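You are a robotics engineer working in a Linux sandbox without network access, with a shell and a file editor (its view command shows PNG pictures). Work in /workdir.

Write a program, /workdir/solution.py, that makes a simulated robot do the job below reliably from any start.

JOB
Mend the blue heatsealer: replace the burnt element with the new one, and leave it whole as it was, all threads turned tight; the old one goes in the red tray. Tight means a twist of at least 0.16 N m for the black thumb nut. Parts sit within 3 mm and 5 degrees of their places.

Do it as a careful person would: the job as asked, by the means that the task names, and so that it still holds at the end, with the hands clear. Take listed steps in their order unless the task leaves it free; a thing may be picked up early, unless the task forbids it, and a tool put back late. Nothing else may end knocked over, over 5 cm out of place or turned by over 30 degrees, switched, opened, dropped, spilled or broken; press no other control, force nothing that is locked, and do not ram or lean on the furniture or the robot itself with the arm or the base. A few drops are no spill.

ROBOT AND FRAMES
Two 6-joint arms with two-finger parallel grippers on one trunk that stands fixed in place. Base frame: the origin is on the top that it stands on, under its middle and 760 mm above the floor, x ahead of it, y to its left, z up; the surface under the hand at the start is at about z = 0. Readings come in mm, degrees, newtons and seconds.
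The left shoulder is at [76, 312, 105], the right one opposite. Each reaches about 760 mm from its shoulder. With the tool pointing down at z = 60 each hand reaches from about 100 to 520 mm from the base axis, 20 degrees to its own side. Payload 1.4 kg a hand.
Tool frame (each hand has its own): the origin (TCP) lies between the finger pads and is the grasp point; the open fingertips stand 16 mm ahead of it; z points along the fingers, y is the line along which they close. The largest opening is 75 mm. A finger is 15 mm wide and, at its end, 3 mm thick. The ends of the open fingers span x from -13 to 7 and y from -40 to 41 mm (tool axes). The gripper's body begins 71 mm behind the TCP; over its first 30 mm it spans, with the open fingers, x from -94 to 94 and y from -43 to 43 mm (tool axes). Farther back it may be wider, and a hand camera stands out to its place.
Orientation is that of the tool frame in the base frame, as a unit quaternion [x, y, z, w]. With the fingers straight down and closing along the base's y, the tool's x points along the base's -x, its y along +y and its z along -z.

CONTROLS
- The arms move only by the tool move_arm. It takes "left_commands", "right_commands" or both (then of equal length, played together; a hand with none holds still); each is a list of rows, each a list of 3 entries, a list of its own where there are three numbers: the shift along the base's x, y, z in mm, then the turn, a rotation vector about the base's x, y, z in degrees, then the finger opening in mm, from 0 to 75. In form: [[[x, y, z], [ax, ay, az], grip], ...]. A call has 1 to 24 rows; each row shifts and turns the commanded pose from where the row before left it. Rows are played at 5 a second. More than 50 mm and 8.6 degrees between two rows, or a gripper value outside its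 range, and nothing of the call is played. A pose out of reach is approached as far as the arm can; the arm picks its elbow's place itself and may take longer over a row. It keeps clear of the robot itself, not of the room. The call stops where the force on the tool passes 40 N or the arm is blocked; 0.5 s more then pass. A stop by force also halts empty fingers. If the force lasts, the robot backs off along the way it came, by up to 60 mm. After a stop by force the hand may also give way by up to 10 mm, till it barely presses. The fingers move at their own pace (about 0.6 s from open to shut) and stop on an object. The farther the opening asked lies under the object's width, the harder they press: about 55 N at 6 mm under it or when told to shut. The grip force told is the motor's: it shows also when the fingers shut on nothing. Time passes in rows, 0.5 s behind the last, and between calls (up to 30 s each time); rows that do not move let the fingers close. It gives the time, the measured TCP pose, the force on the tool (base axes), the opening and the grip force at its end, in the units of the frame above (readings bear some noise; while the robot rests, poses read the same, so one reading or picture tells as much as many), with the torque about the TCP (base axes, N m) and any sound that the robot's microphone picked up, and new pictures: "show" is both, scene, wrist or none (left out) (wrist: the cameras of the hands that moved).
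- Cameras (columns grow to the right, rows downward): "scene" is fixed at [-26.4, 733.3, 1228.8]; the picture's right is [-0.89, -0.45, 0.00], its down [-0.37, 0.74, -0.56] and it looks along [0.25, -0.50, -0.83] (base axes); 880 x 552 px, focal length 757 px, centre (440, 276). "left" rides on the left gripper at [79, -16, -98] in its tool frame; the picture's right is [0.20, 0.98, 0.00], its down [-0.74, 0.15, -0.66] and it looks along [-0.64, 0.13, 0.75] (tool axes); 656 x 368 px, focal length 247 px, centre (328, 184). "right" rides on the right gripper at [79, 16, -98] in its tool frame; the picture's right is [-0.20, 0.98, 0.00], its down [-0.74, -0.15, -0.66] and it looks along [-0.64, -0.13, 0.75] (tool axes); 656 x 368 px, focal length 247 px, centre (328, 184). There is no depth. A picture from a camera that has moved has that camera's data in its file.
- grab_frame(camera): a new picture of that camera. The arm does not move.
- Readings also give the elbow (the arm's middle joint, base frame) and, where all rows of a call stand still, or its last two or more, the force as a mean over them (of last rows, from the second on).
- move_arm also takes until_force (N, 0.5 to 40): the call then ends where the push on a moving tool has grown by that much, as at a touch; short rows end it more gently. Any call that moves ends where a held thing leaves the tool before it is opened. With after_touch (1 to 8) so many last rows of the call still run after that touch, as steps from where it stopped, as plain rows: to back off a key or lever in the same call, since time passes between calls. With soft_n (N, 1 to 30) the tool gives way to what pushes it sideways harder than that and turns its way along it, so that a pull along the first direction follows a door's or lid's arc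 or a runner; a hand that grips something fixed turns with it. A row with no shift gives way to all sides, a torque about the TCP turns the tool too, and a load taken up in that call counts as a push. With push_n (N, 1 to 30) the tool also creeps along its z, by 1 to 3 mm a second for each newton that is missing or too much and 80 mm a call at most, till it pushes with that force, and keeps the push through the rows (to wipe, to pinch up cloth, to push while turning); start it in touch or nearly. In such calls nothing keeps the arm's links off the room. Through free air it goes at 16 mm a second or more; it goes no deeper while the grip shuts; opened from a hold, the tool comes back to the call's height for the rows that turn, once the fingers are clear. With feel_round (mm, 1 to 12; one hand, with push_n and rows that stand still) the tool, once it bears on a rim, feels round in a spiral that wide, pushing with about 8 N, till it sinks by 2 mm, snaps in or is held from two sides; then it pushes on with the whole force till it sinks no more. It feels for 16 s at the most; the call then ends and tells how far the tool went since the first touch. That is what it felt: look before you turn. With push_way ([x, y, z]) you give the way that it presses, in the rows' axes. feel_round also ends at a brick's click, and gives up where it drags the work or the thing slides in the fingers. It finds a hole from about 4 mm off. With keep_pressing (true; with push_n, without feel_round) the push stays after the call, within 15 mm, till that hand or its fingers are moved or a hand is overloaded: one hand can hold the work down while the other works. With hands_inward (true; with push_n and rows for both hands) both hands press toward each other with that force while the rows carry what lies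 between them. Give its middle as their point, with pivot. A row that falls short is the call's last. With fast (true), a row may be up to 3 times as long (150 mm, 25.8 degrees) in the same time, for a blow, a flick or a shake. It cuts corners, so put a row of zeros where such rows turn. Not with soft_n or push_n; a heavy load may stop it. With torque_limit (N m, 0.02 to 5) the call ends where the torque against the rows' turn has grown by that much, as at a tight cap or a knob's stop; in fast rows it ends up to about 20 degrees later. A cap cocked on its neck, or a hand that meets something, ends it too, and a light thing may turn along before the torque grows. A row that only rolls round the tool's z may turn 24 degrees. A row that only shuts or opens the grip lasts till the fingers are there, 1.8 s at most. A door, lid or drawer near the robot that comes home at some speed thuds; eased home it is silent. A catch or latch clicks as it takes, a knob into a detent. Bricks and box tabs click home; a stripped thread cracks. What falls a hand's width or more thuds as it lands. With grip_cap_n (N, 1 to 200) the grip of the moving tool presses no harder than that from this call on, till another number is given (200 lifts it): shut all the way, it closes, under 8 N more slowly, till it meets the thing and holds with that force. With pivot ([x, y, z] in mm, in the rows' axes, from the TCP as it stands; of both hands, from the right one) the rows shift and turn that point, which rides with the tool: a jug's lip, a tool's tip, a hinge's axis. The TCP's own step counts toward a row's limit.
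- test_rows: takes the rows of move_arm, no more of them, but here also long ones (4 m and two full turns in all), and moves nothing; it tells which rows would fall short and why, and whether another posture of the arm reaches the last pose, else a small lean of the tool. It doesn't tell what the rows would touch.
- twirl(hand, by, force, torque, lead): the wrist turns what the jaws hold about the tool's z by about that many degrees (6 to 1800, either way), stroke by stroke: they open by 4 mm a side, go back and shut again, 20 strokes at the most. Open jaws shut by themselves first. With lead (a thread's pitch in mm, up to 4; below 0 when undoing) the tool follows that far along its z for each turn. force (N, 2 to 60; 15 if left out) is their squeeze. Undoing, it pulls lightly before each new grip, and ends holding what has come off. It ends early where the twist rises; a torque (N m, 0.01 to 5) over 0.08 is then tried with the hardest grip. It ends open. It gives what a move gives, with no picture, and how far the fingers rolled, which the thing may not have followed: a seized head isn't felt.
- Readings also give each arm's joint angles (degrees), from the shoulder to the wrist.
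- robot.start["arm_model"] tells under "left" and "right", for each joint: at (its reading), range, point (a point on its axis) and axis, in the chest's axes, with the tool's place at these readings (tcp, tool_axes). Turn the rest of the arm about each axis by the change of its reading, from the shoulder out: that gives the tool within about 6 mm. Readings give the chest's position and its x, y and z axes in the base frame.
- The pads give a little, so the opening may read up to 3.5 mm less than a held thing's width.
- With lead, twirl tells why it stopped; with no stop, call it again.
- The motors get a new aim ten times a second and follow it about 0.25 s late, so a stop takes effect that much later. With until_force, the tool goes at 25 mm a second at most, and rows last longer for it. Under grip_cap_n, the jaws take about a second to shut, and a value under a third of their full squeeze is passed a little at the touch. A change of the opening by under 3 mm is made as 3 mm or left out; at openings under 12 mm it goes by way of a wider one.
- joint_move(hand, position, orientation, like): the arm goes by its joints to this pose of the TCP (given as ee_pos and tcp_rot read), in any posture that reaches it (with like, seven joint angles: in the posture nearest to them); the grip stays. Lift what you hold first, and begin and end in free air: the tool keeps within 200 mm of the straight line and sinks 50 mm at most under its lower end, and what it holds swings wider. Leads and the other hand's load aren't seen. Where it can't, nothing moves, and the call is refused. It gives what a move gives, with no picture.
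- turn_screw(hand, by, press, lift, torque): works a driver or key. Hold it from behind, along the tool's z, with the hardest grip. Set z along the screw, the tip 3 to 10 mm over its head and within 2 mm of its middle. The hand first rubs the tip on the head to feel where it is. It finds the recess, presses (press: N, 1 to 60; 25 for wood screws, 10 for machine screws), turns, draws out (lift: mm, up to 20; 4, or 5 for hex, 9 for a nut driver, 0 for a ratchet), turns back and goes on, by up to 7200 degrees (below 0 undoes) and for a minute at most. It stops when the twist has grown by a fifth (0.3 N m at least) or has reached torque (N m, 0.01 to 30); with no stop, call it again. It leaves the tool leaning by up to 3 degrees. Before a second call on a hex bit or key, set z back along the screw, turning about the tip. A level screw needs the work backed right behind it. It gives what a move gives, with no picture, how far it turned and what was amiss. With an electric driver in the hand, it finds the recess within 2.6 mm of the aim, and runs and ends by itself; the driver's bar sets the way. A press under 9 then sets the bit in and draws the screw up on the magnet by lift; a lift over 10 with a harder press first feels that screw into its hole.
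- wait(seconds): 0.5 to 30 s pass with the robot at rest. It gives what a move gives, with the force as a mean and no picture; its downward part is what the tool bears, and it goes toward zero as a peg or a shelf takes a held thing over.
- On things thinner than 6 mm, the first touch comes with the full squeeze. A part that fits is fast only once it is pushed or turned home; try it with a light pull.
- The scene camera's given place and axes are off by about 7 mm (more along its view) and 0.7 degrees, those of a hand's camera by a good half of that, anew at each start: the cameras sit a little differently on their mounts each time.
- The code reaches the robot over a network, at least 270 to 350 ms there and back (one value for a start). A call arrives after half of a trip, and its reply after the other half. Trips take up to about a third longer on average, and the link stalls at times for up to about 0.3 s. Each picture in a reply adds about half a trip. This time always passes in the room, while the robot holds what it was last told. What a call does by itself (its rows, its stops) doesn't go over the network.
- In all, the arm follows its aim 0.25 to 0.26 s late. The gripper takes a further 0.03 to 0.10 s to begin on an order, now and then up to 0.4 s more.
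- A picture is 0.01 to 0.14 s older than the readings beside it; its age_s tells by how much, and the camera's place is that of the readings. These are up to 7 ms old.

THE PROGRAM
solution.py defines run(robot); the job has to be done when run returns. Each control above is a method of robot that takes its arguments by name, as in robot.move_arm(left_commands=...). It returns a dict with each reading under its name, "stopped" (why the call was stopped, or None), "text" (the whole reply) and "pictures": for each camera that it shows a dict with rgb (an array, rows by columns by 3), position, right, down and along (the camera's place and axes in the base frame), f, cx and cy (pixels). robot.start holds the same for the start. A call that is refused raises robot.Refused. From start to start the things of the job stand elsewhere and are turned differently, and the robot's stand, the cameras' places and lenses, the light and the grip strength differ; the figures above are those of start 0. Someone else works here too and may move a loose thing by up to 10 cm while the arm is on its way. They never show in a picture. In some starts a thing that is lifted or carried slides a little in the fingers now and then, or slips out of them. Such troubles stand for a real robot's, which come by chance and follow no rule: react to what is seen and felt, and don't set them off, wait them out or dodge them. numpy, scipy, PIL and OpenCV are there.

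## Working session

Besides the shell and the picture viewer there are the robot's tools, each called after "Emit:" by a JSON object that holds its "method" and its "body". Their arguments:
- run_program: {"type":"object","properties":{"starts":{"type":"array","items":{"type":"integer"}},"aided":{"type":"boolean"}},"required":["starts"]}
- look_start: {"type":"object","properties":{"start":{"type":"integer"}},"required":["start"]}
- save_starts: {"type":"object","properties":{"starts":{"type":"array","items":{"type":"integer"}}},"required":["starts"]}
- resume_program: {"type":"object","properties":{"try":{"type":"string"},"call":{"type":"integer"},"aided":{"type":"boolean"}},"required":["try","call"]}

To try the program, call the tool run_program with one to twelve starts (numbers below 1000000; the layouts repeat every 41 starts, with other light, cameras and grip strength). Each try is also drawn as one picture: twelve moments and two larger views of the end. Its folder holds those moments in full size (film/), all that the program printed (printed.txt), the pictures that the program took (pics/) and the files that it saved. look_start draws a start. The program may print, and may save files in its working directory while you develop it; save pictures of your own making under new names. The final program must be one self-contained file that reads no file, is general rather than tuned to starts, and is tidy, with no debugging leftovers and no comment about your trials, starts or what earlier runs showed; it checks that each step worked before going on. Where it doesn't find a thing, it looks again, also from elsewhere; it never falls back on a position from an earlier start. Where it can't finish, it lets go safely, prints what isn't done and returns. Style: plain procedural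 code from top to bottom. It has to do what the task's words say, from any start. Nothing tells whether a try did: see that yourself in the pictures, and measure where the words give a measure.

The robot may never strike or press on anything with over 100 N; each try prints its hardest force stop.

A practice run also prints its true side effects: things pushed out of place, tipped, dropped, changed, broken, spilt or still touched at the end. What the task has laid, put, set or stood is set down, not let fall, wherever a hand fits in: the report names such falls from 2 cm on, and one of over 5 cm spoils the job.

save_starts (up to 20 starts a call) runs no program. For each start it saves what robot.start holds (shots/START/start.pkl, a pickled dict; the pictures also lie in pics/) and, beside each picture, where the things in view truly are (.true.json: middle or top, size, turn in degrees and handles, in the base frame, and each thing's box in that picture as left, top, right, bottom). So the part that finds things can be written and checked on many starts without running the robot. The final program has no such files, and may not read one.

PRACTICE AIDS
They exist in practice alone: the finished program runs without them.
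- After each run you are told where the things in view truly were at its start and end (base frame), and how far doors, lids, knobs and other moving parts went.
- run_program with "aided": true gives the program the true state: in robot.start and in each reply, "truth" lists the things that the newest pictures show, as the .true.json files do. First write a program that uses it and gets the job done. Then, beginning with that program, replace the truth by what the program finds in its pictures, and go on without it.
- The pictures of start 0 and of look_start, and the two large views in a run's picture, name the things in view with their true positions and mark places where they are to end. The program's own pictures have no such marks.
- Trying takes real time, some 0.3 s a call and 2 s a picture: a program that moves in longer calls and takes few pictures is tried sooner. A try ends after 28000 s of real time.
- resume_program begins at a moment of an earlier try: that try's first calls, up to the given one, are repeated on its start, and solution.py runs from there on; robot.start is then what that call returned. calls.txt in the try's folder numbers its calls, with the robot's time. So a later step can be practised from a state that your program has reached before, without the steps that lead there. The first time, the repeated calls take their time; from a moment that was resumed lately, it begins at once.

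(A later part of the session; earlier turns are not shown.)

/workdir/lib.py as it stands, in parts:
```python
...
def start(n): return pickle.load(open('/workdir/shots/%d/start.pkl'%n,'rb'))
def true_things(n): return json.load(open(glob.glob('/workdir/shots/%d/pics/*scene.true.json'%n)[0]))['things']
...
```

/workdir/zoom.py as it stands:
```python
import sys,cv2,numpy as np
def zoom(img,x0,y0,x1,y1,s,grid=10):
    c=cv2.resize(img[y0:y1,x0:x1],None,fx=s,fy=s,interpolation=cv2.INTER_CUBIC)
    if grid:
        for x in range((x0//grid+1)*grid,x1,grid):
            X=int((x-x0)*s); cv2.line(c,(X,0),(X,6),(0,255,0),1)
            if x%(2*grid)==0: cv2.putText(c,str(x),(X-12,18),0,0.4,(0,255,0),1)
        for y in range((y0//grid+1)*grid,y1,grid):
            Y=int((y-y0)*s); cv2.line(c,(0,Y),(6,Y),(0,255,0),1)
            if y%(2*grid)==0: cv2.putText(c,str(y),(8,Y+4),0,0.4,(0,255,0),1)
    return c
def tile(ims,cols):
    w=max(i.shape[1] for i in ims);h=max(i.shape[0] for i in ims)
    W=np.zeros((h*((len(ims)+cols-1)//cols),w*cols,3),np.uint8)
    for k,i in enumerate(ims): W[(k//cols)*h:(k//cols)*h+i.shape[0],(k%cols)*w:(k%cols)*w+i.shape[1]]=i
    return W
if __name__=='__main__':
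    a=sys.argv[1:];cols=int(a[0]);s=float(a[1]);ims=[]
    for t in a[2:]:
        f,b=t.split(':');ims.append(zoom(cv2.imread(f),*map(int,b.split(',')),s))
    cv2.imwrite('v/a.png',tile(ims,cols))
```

View /workdir/v/a.png

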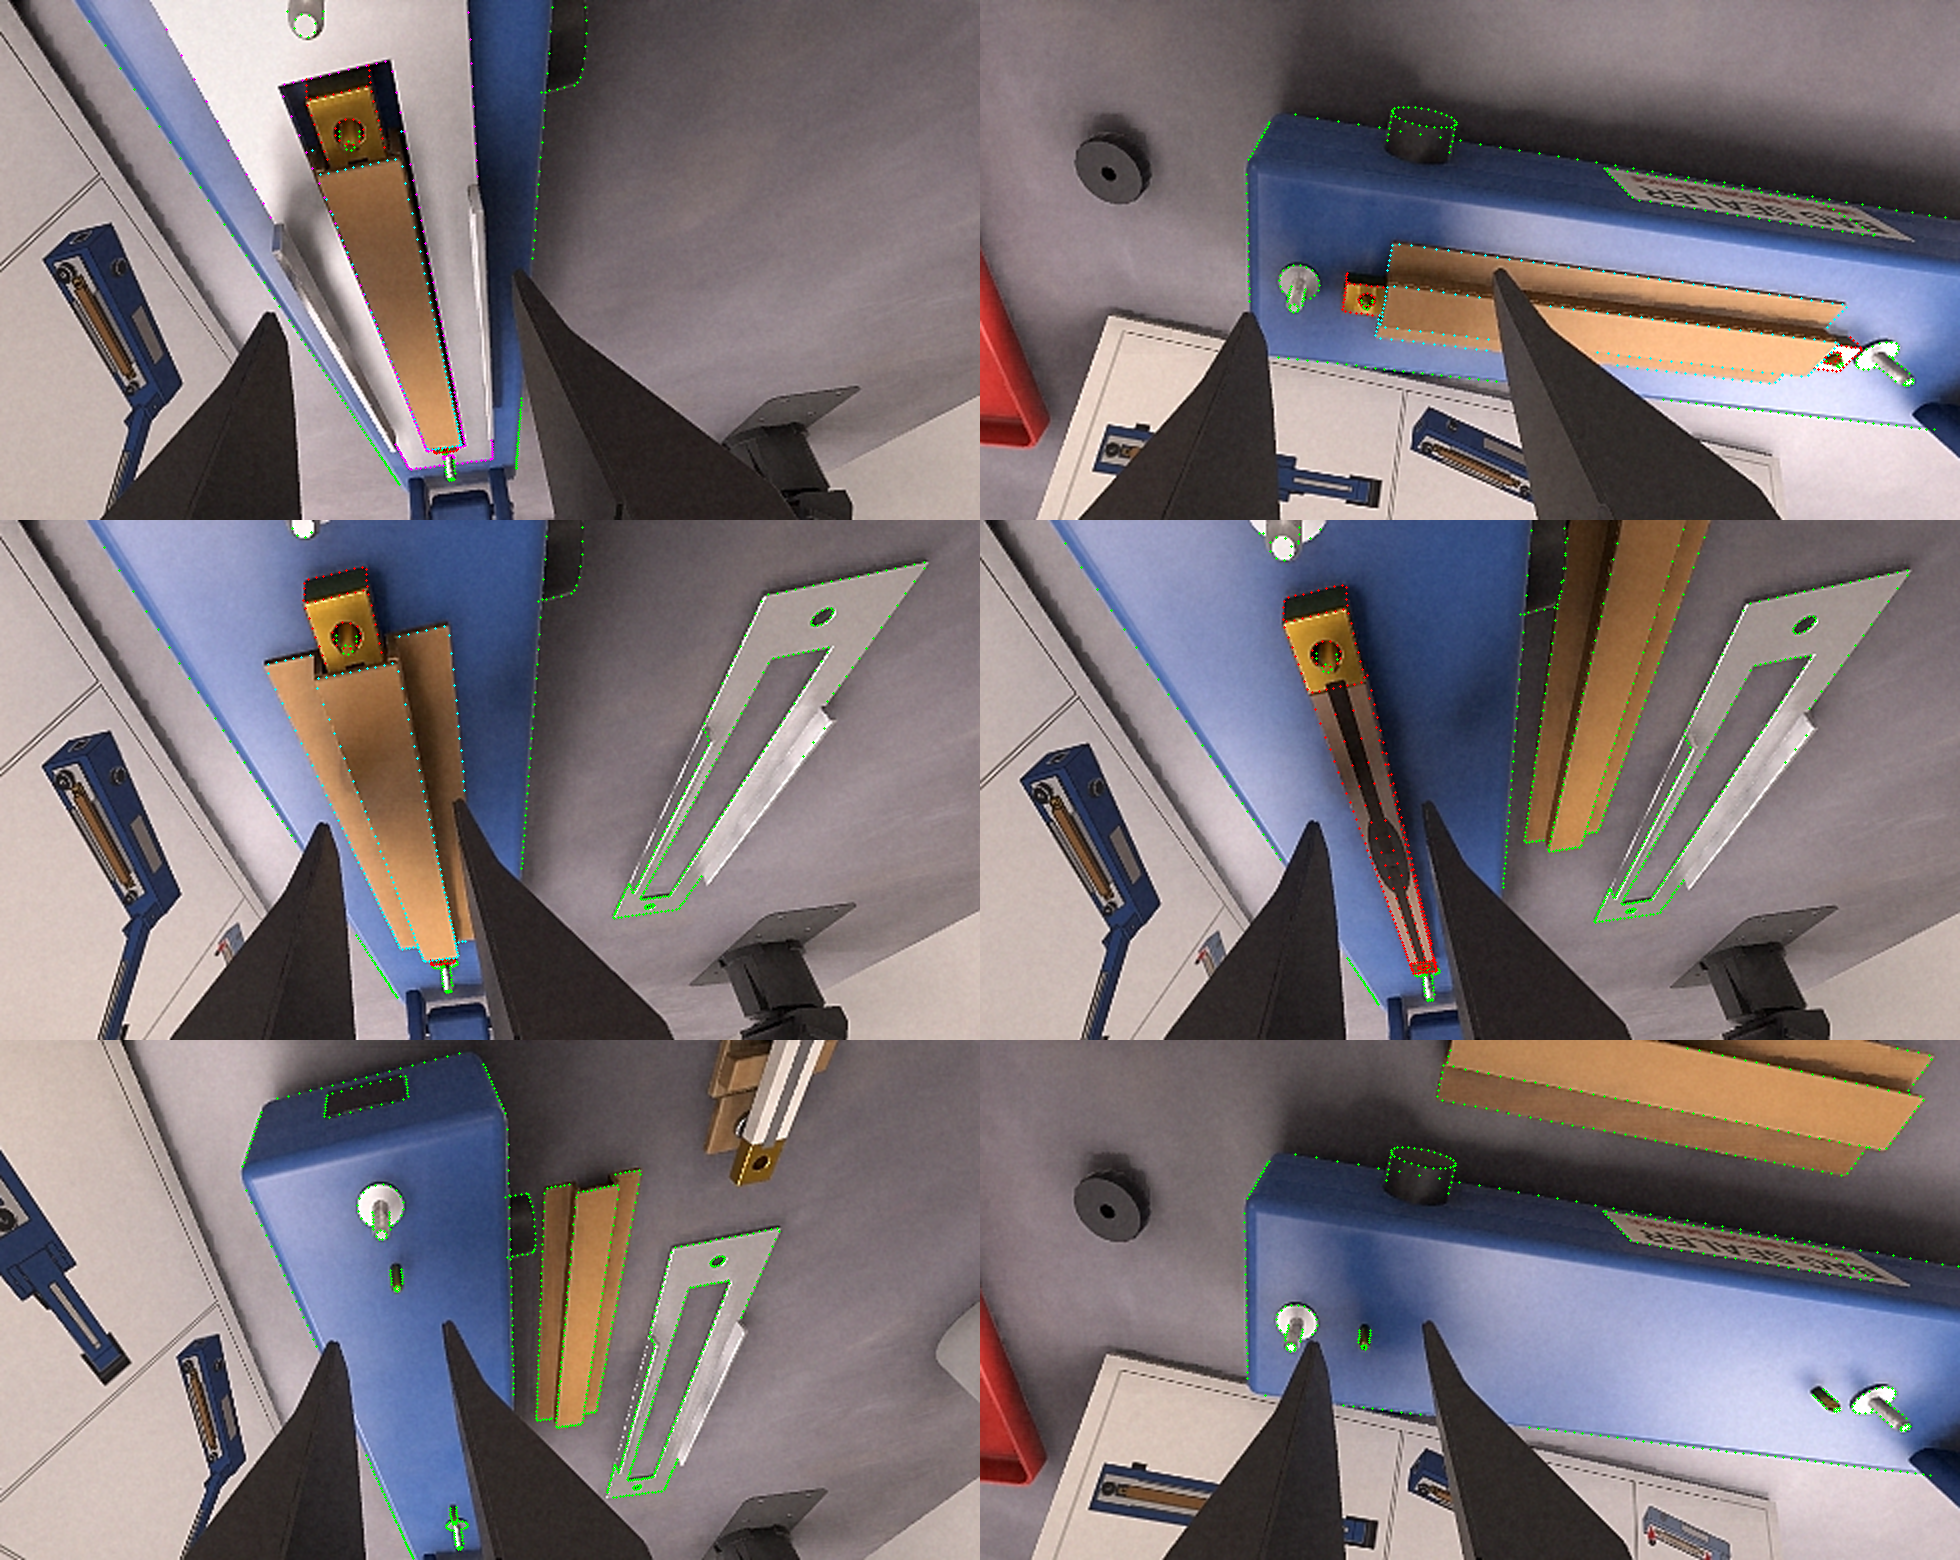

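```bash
cd /workdir && python - <<'EOF'
from lib import *
for t in true_things(0): print({k:t[k] for k in t if k!='box'})
ims=[cv2.resize(start(n)['pictures']['scene']['rgb'][...,::-1],None,fx=.55,fy=.55,interpolation=cv2.INTER_AREA) for n in range(20)]
cv2.imwrite('v/a.png',tile(ims,4))
ims=[cv2.resize(start(n)['pictures']['right']['rgb'][...,::-1],None,fx=.6,fy=.6,interpolation=cv2.INTER_AREA) for n in range(30)]
cv2.imwrite('v/b.png',tile(ims,5))
EOF
```

```text
{'name': 'element', 'centre': [260.0, -130.0, 18.0], 'size': [196.0, 12.0, 8.0], 'yaw': -90.0, 'tilt': 0, 'foot_top_z': [14.0, 22.0]}
{'name': 'brown element cover', 'centre': [400.0, 38.0, 65.0], 'size': [168.0, 40.0, 10.0], 'yaw': -90.0, 'tilt': 0, 'foot_top_z': [60.0, 70.0]}
{'name': 'clamp frame', 'centre': [400.0, 38.0, 68.0], 'size': [254.0, 48.0, 12.0], 'yaw': -90.0, 'tilt': 0, 'foot_top_z': [62.0, 74.0]}
{'name': 'black thumb nut', 'centre': [400.0, 152.0, 73.0], 'size': [26.0, 26.0, 16.0], 'yaw': -90.0, 'tilt': 0, 'foot_top_z': [65.0, 81.0]}
{'name': 'black thumb nut', 'centre': [400.0, -76.0, 73.0], 'size': [26.0, 26.0, 16.0], 'yaw': -90.0, 'tilt': 0, 'foot_top_z': [65.0, 81.0]}
{'name': 'burnt element', 'centre': [400.0, 38.0, 64.0], 'size': [196.0, 12.0, 8.0], 'yaw': -90.0, 'tilt': 0, 'foot_top_z': [60.0, 68.0]}
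{'name': 'scrap tray', 'top': [440.0, -270.0, 4.0], 'size': [244.0, 79.0], 'yaw': 0.0}
{'name': 'red tray', 'centre': [440.0, -270.0, 11.0], 'size': [250.0, 85.0, 22.0], 'yaw': 0.0, 'tilt': 0, 'foot_top_z': [0.0, 22.0]}
{'name': 'blue heatsealer', 'centre': [394.0, 154.0, 167.0], 'size': [497.0, 92.0, 334.0], 'yaw': -90.0, 'tilt': 0, 'foot_top_z': [0.0, 334.0]}
{'name': 'filled white mailer', 'centre': [427.0, 841.0, 23.0], 'size': [306.0, 400.0, 46.0], 'yaw': 90.0, 'tilt': 0, 'foot_top_z': [0.0, 47.0]}
```

View /workdir/v/a.png

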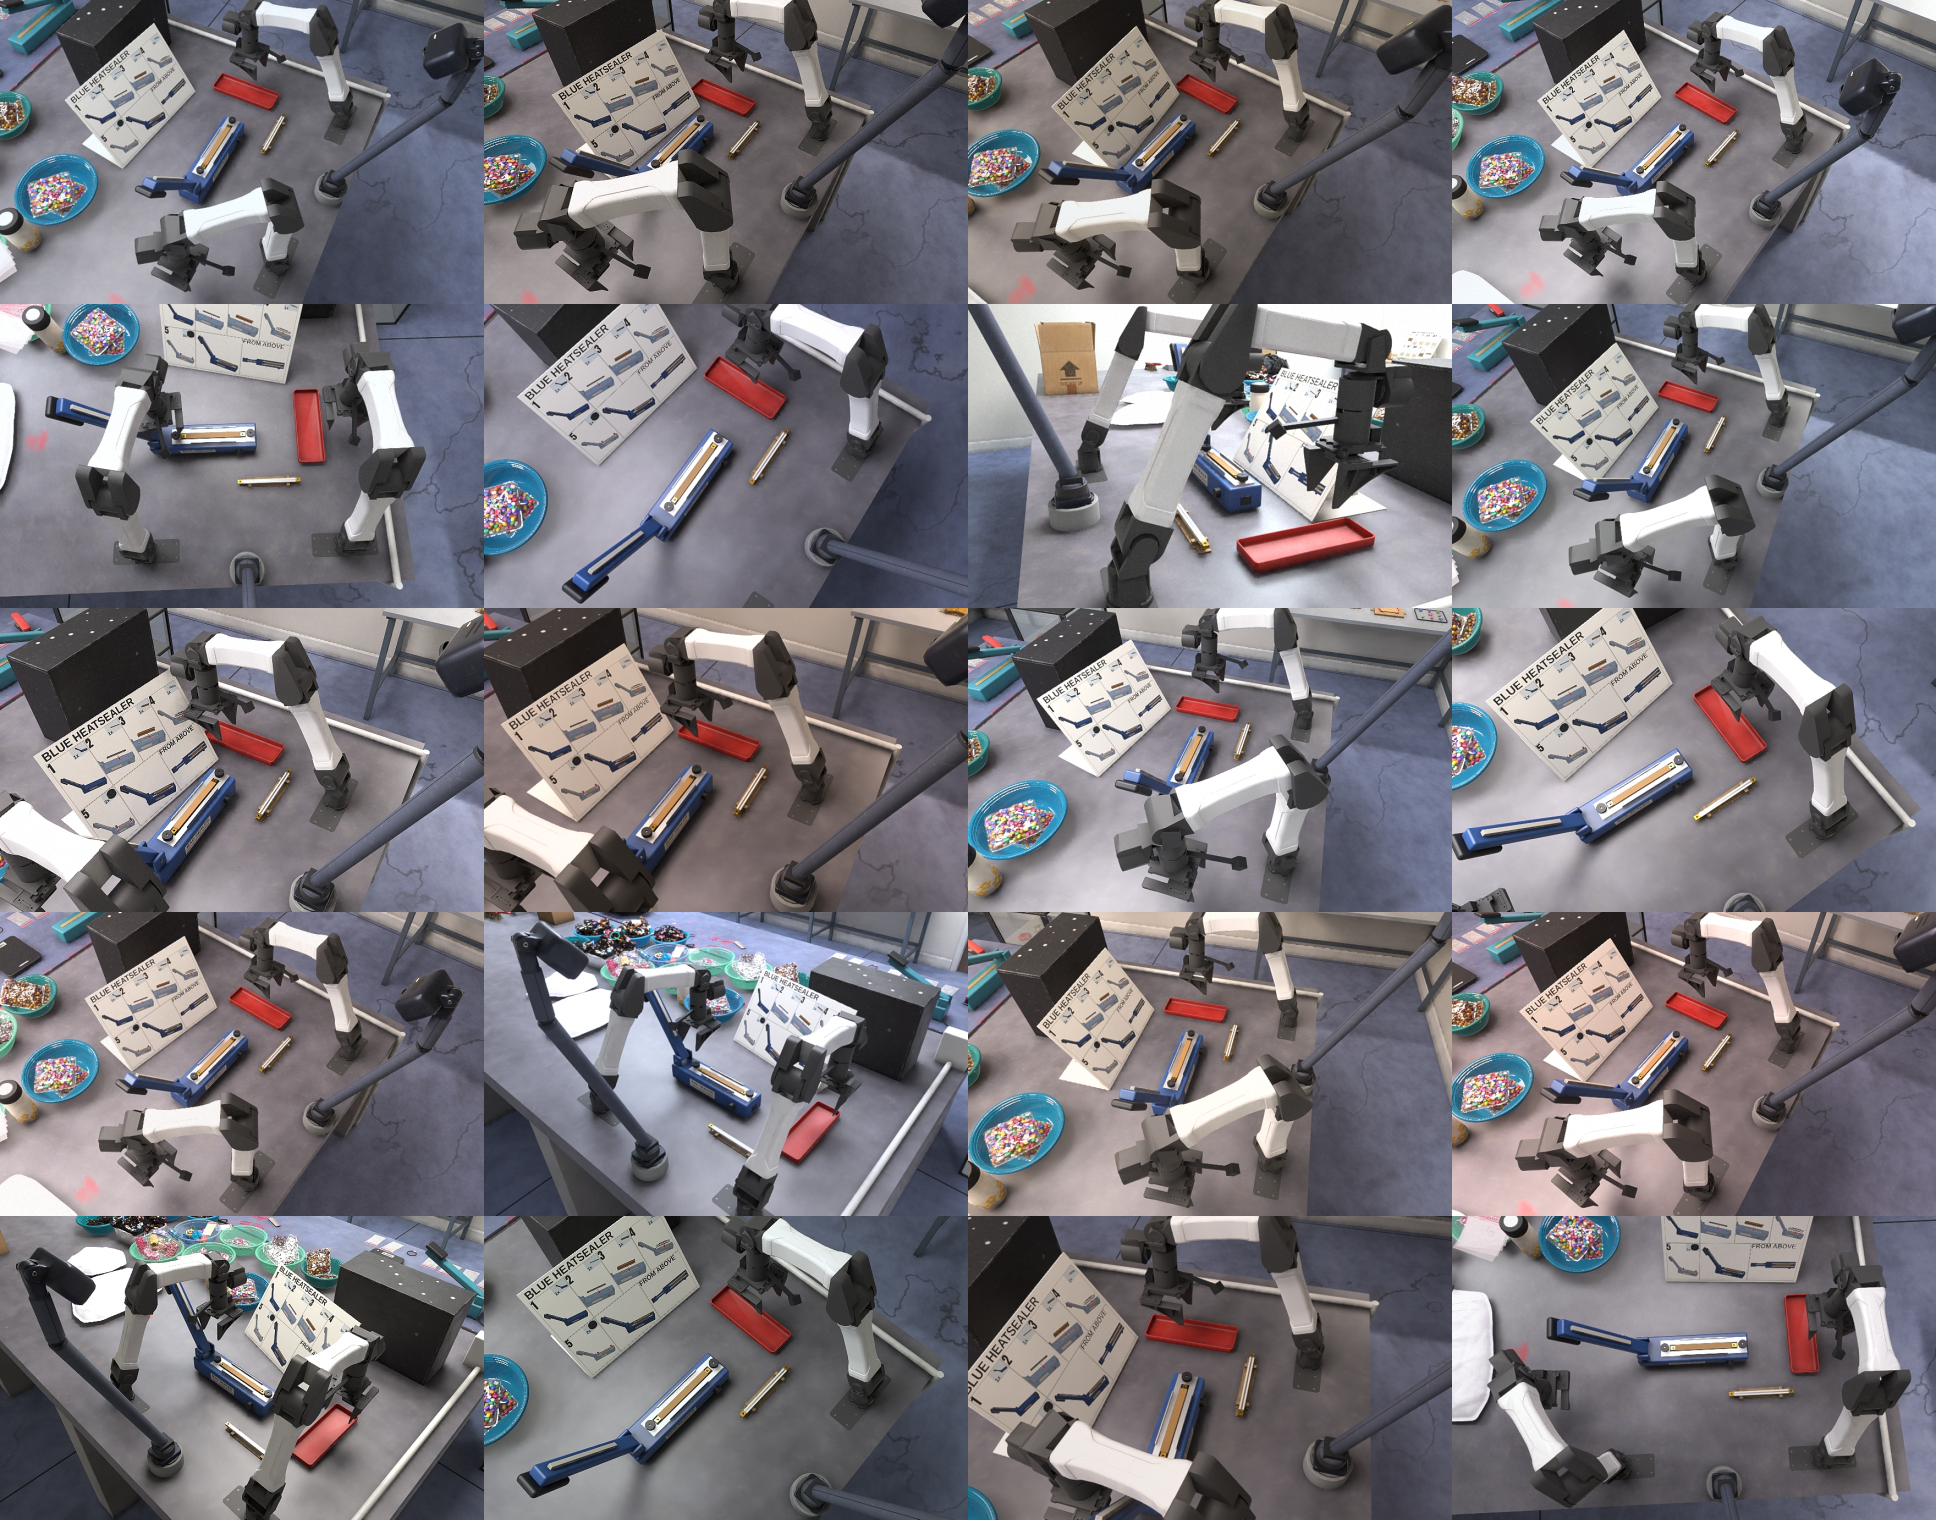

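View /workdir/v/b.png

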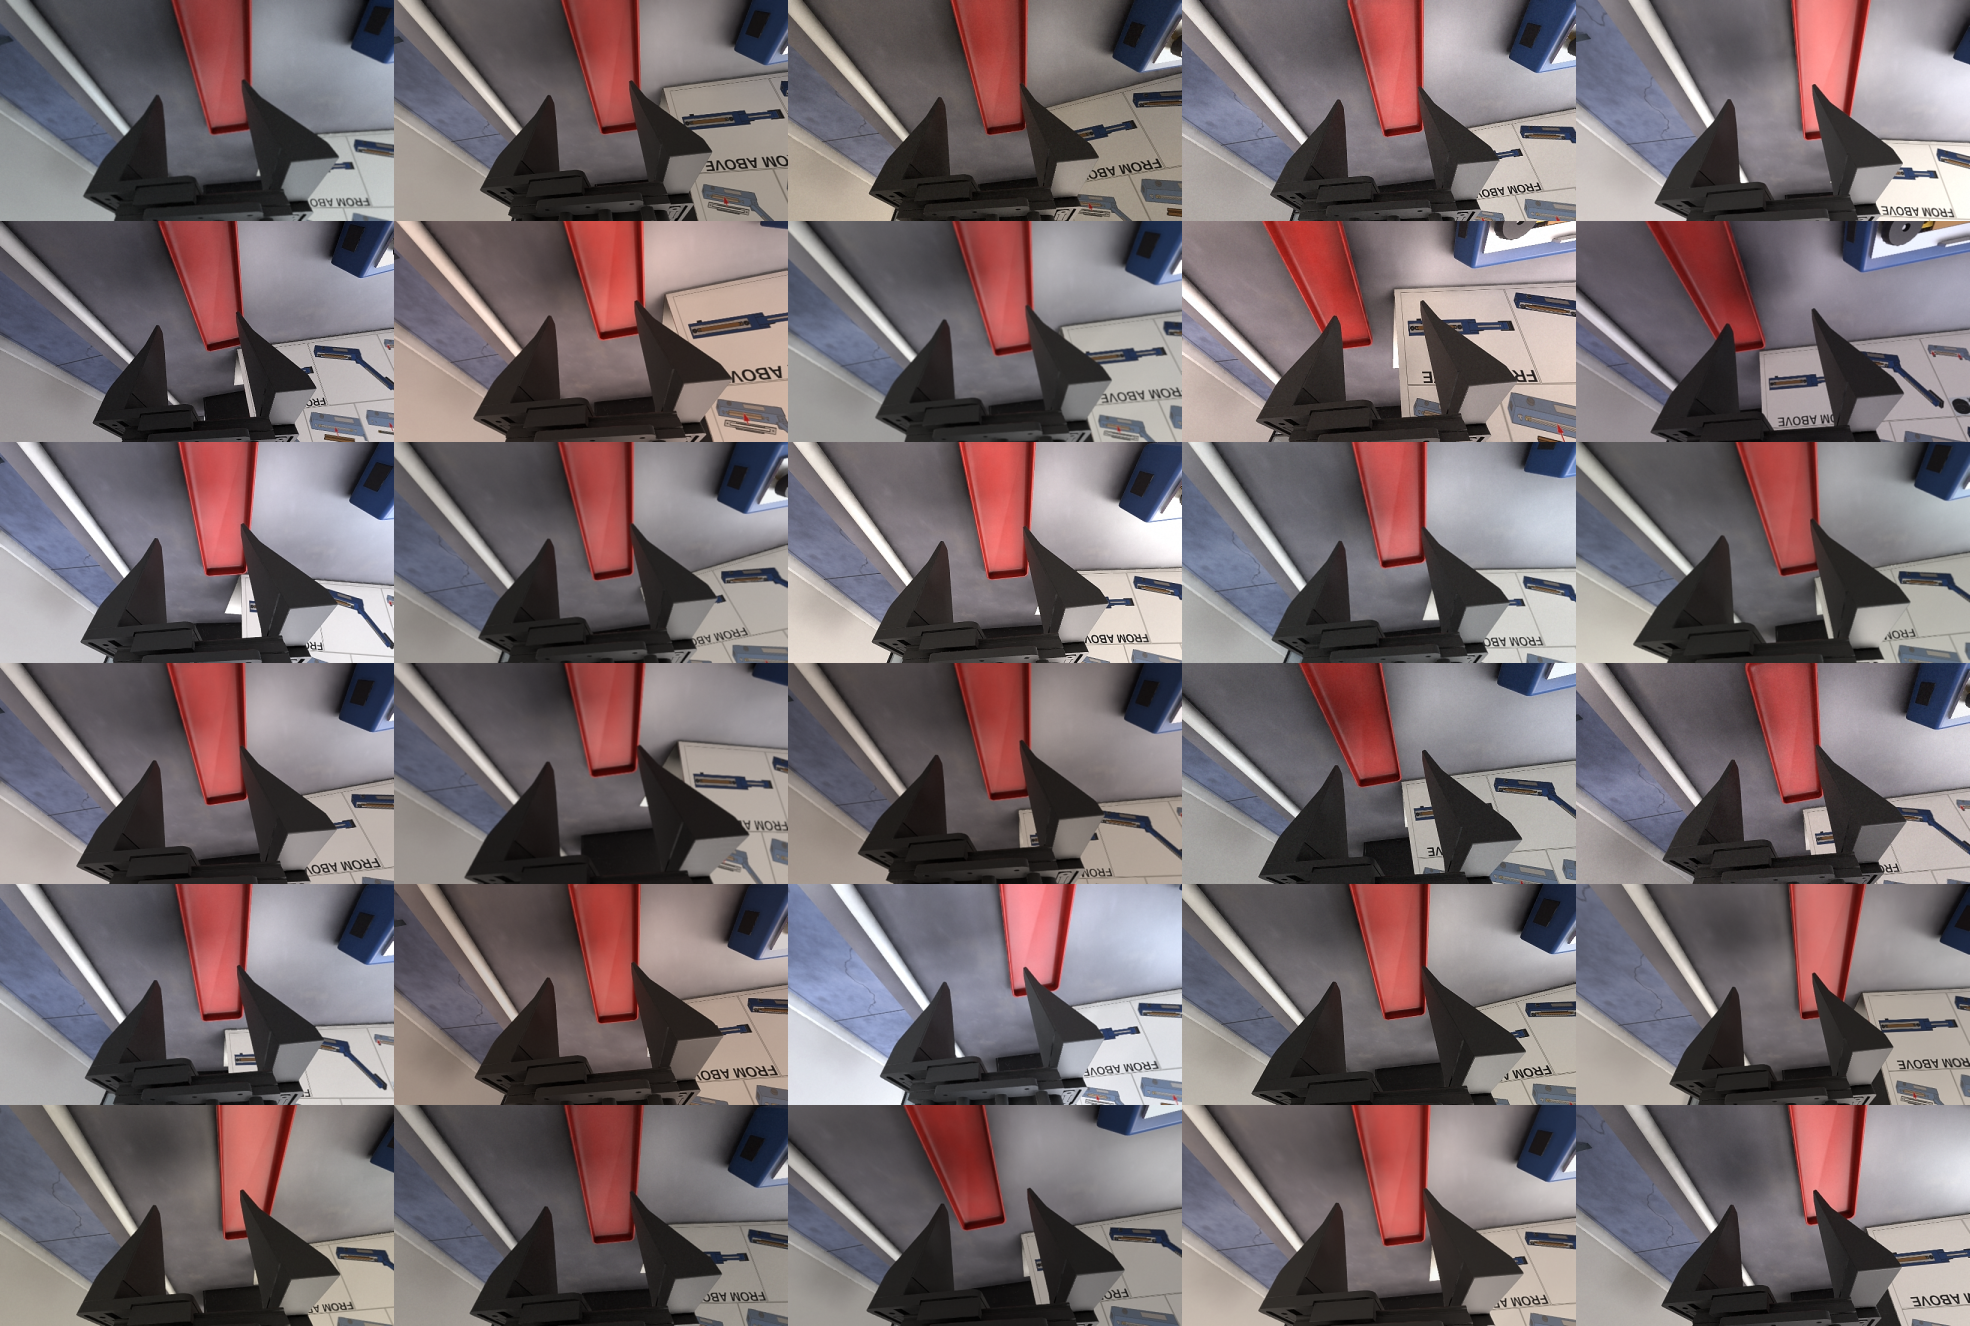

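```bash
cd /workdir && cat runs/01[0-3]*/printed.txt | grep -o "\[call.*" | sed 's/[-0-9.]\+/N/g' | sort | uniq -c | sort -rn | cut -c1-420 | head -12; ls runs; sed -n '/^def run/,$p' runs/011*/solution.py; grep -n "mean" runs/01[01]*/printed.txt | head -5 | cut -c1-300; tail -30 runs/011*/printed.txt | cut -c1-200
```

```text
      1 [call N: right hand out of reach, approached as far as the arm can: row N (row N: the arm would meet the robot's body; short by N mm and N degrees)]
      1 [call N move_arm stopped: stopped in row N (right hand): the torque grew by the amount asked; the commanded pose is now the measured one]
      1 [call N move_arm stopped: stopped in row N (left hand): the held thing left the tool; the commanded pose is now the measured one]
003_start0
004_start8
004_start9
005_start8
006_start8
007_start8
008_start8
009_start8
010_start8
011_start8
012_start0
012_start4
012_start8
013_start8
def run(robot):
    robot=Counter(robot);restore(robot,'/workdir/runs/007_start8/ck_b.pkl');arm=world['arms']['right'];S=world['poses']['sealer']
    def at(h,z=86.5): return S@hand_pose((-114,0,z),h)
    send(arm,[arm['command']]*1,10)
    print(arm['opening'],arm['squeeze'])
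    for k in range(1,26):
        h=-60-2.5*k
        q=joints_for(arm,at(h));r=send(arm,[q,q,q],show='wrist' if k%3==0 else 'none')
        print(k,'cmd',-2.5*k,'got %.1f'%(wrap(yaw_of(true_pose(arm))-yaw_of(at(-60)))),arm['torque'],r.get('right_mean force'),[t[2] for t in tr('nut') if t[1][1]<-100] if k%3==0 else '',[ (a,r[a]) for a in r if 'sound' in a or 'hear' in a], r['text'].split('chest axes')[1][60:])
24.8 54.3
1 cmd -2.5 got -1.1 [0.08 0.05 0.01] [-0.33, -1.09, -0.02]  [] 
2 cmd -5.0 got -3.3 [0.27 0.17 0.11] [0.67, -1.57, 0.05]  [] 
3 cmd -7.5 got -5.5 [0.3  0.14 0.07] [0.18, -1.49, -0.08] [-95.0] [] 
4 cmd -10.0 got -8.4 [0.16 0.04 0.08] [-0.23, -1.48, -0.27]  [] 
5 cmd -12.5 got -10.5 [0.22 0.   0.1 ] [-0.37, -1.57, -0.04]  [] 
6 cmd -15.0 got -12.9 [ 0.19 -0.01  0.14] [-0.86, -1.76, 0.08] [-103.0] [] 
7 cmd -17.5 got -15.5 [ 0.2  -0.02  0.14] [-0.74, -1.05, -0.12]  [] 
8 cmd -20.0 got -17.8 [ 0.14 -0.07  0.18] [-0.79, -1.44, 0.11]  [] 
9 cmd -22.5 got -20.0 [0.13 0.02 0.19] [-0.76, -1.48, -0.09] [-110.0] [] 
10 cmd -25.0 got -22.5 [ 0.05 -0.07  0.2 ] [-1.58, -1.09, -0.11]  [] 
11 cmd -27.5 got -24.8 [ 0.22 -0.01  0.19] [0.32, -0.71, 0.34]  [] 
12 cmd -30.0 got -27.3 [ 0.06 -0.04  0.22] [0.01, -0.59, 0.37] [-117.0] [] 
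13 cmd -32.5 got -29.5 [ 0.29 -0.02  0.23] [0.59, -1.09, 0.57]  [] 
14 cmd -35.0 got -31.9 [ 0.24 -0.03  0.31] [0.72, -1.68, 0.75]  [] 
15 cmd -37.5 got -34.2 [ 0.42 -0.12  0.31] [0.74, -1.64, 1.02] [-123.0] [] 
16 cmd -40.0 got -36.6 [0.25 0.08 0.39] [0.99, -0.74, 0.44]  [] 
17 cmd -42.5 got -39.1 [ 0.52 -0.09  0.28] [1.14, -1.36, 1.45]  [] 
18 cmd -45.0 got -41.3 [ 0.45 -0.05  0.32] [1.17, -1.42, 0.9] [-130.0] [] 
19 cmd -47.5 got -43.9 [ 0.09 -0.16  0.34] [1.27, -0.24, 1.66]  [] 
20 cmd -50.0 got -45.9 [ 0.19 -0.17  0.42] [-0.79, -1.3, 0.16]  [] 
21 cmd -52.5 got -48.4 [0.09 0.06 0.43] [1.63, -0.6, 1.48] [-137.0] [] 
22 cmd -55.0 got -50.9 [ 0.19 -0.17  0.44] [0.98, -0.7, 0.51]  [] 
23 cmd -57.5 got -52.9 [ 0.33 -0.16  0.47] [-0.57, -1.57, 0.1]  [] 
24 cmd -60.0 got -55.7 [ 0.14 -0.11  0.47] [0.94, -1.07, 1.26] [-143.0] [] 
25 cmd -62.5 got -57.5 [ 0.33 -0.2   0.48] [-0.08, -1.06, 0.11]  [] 
```

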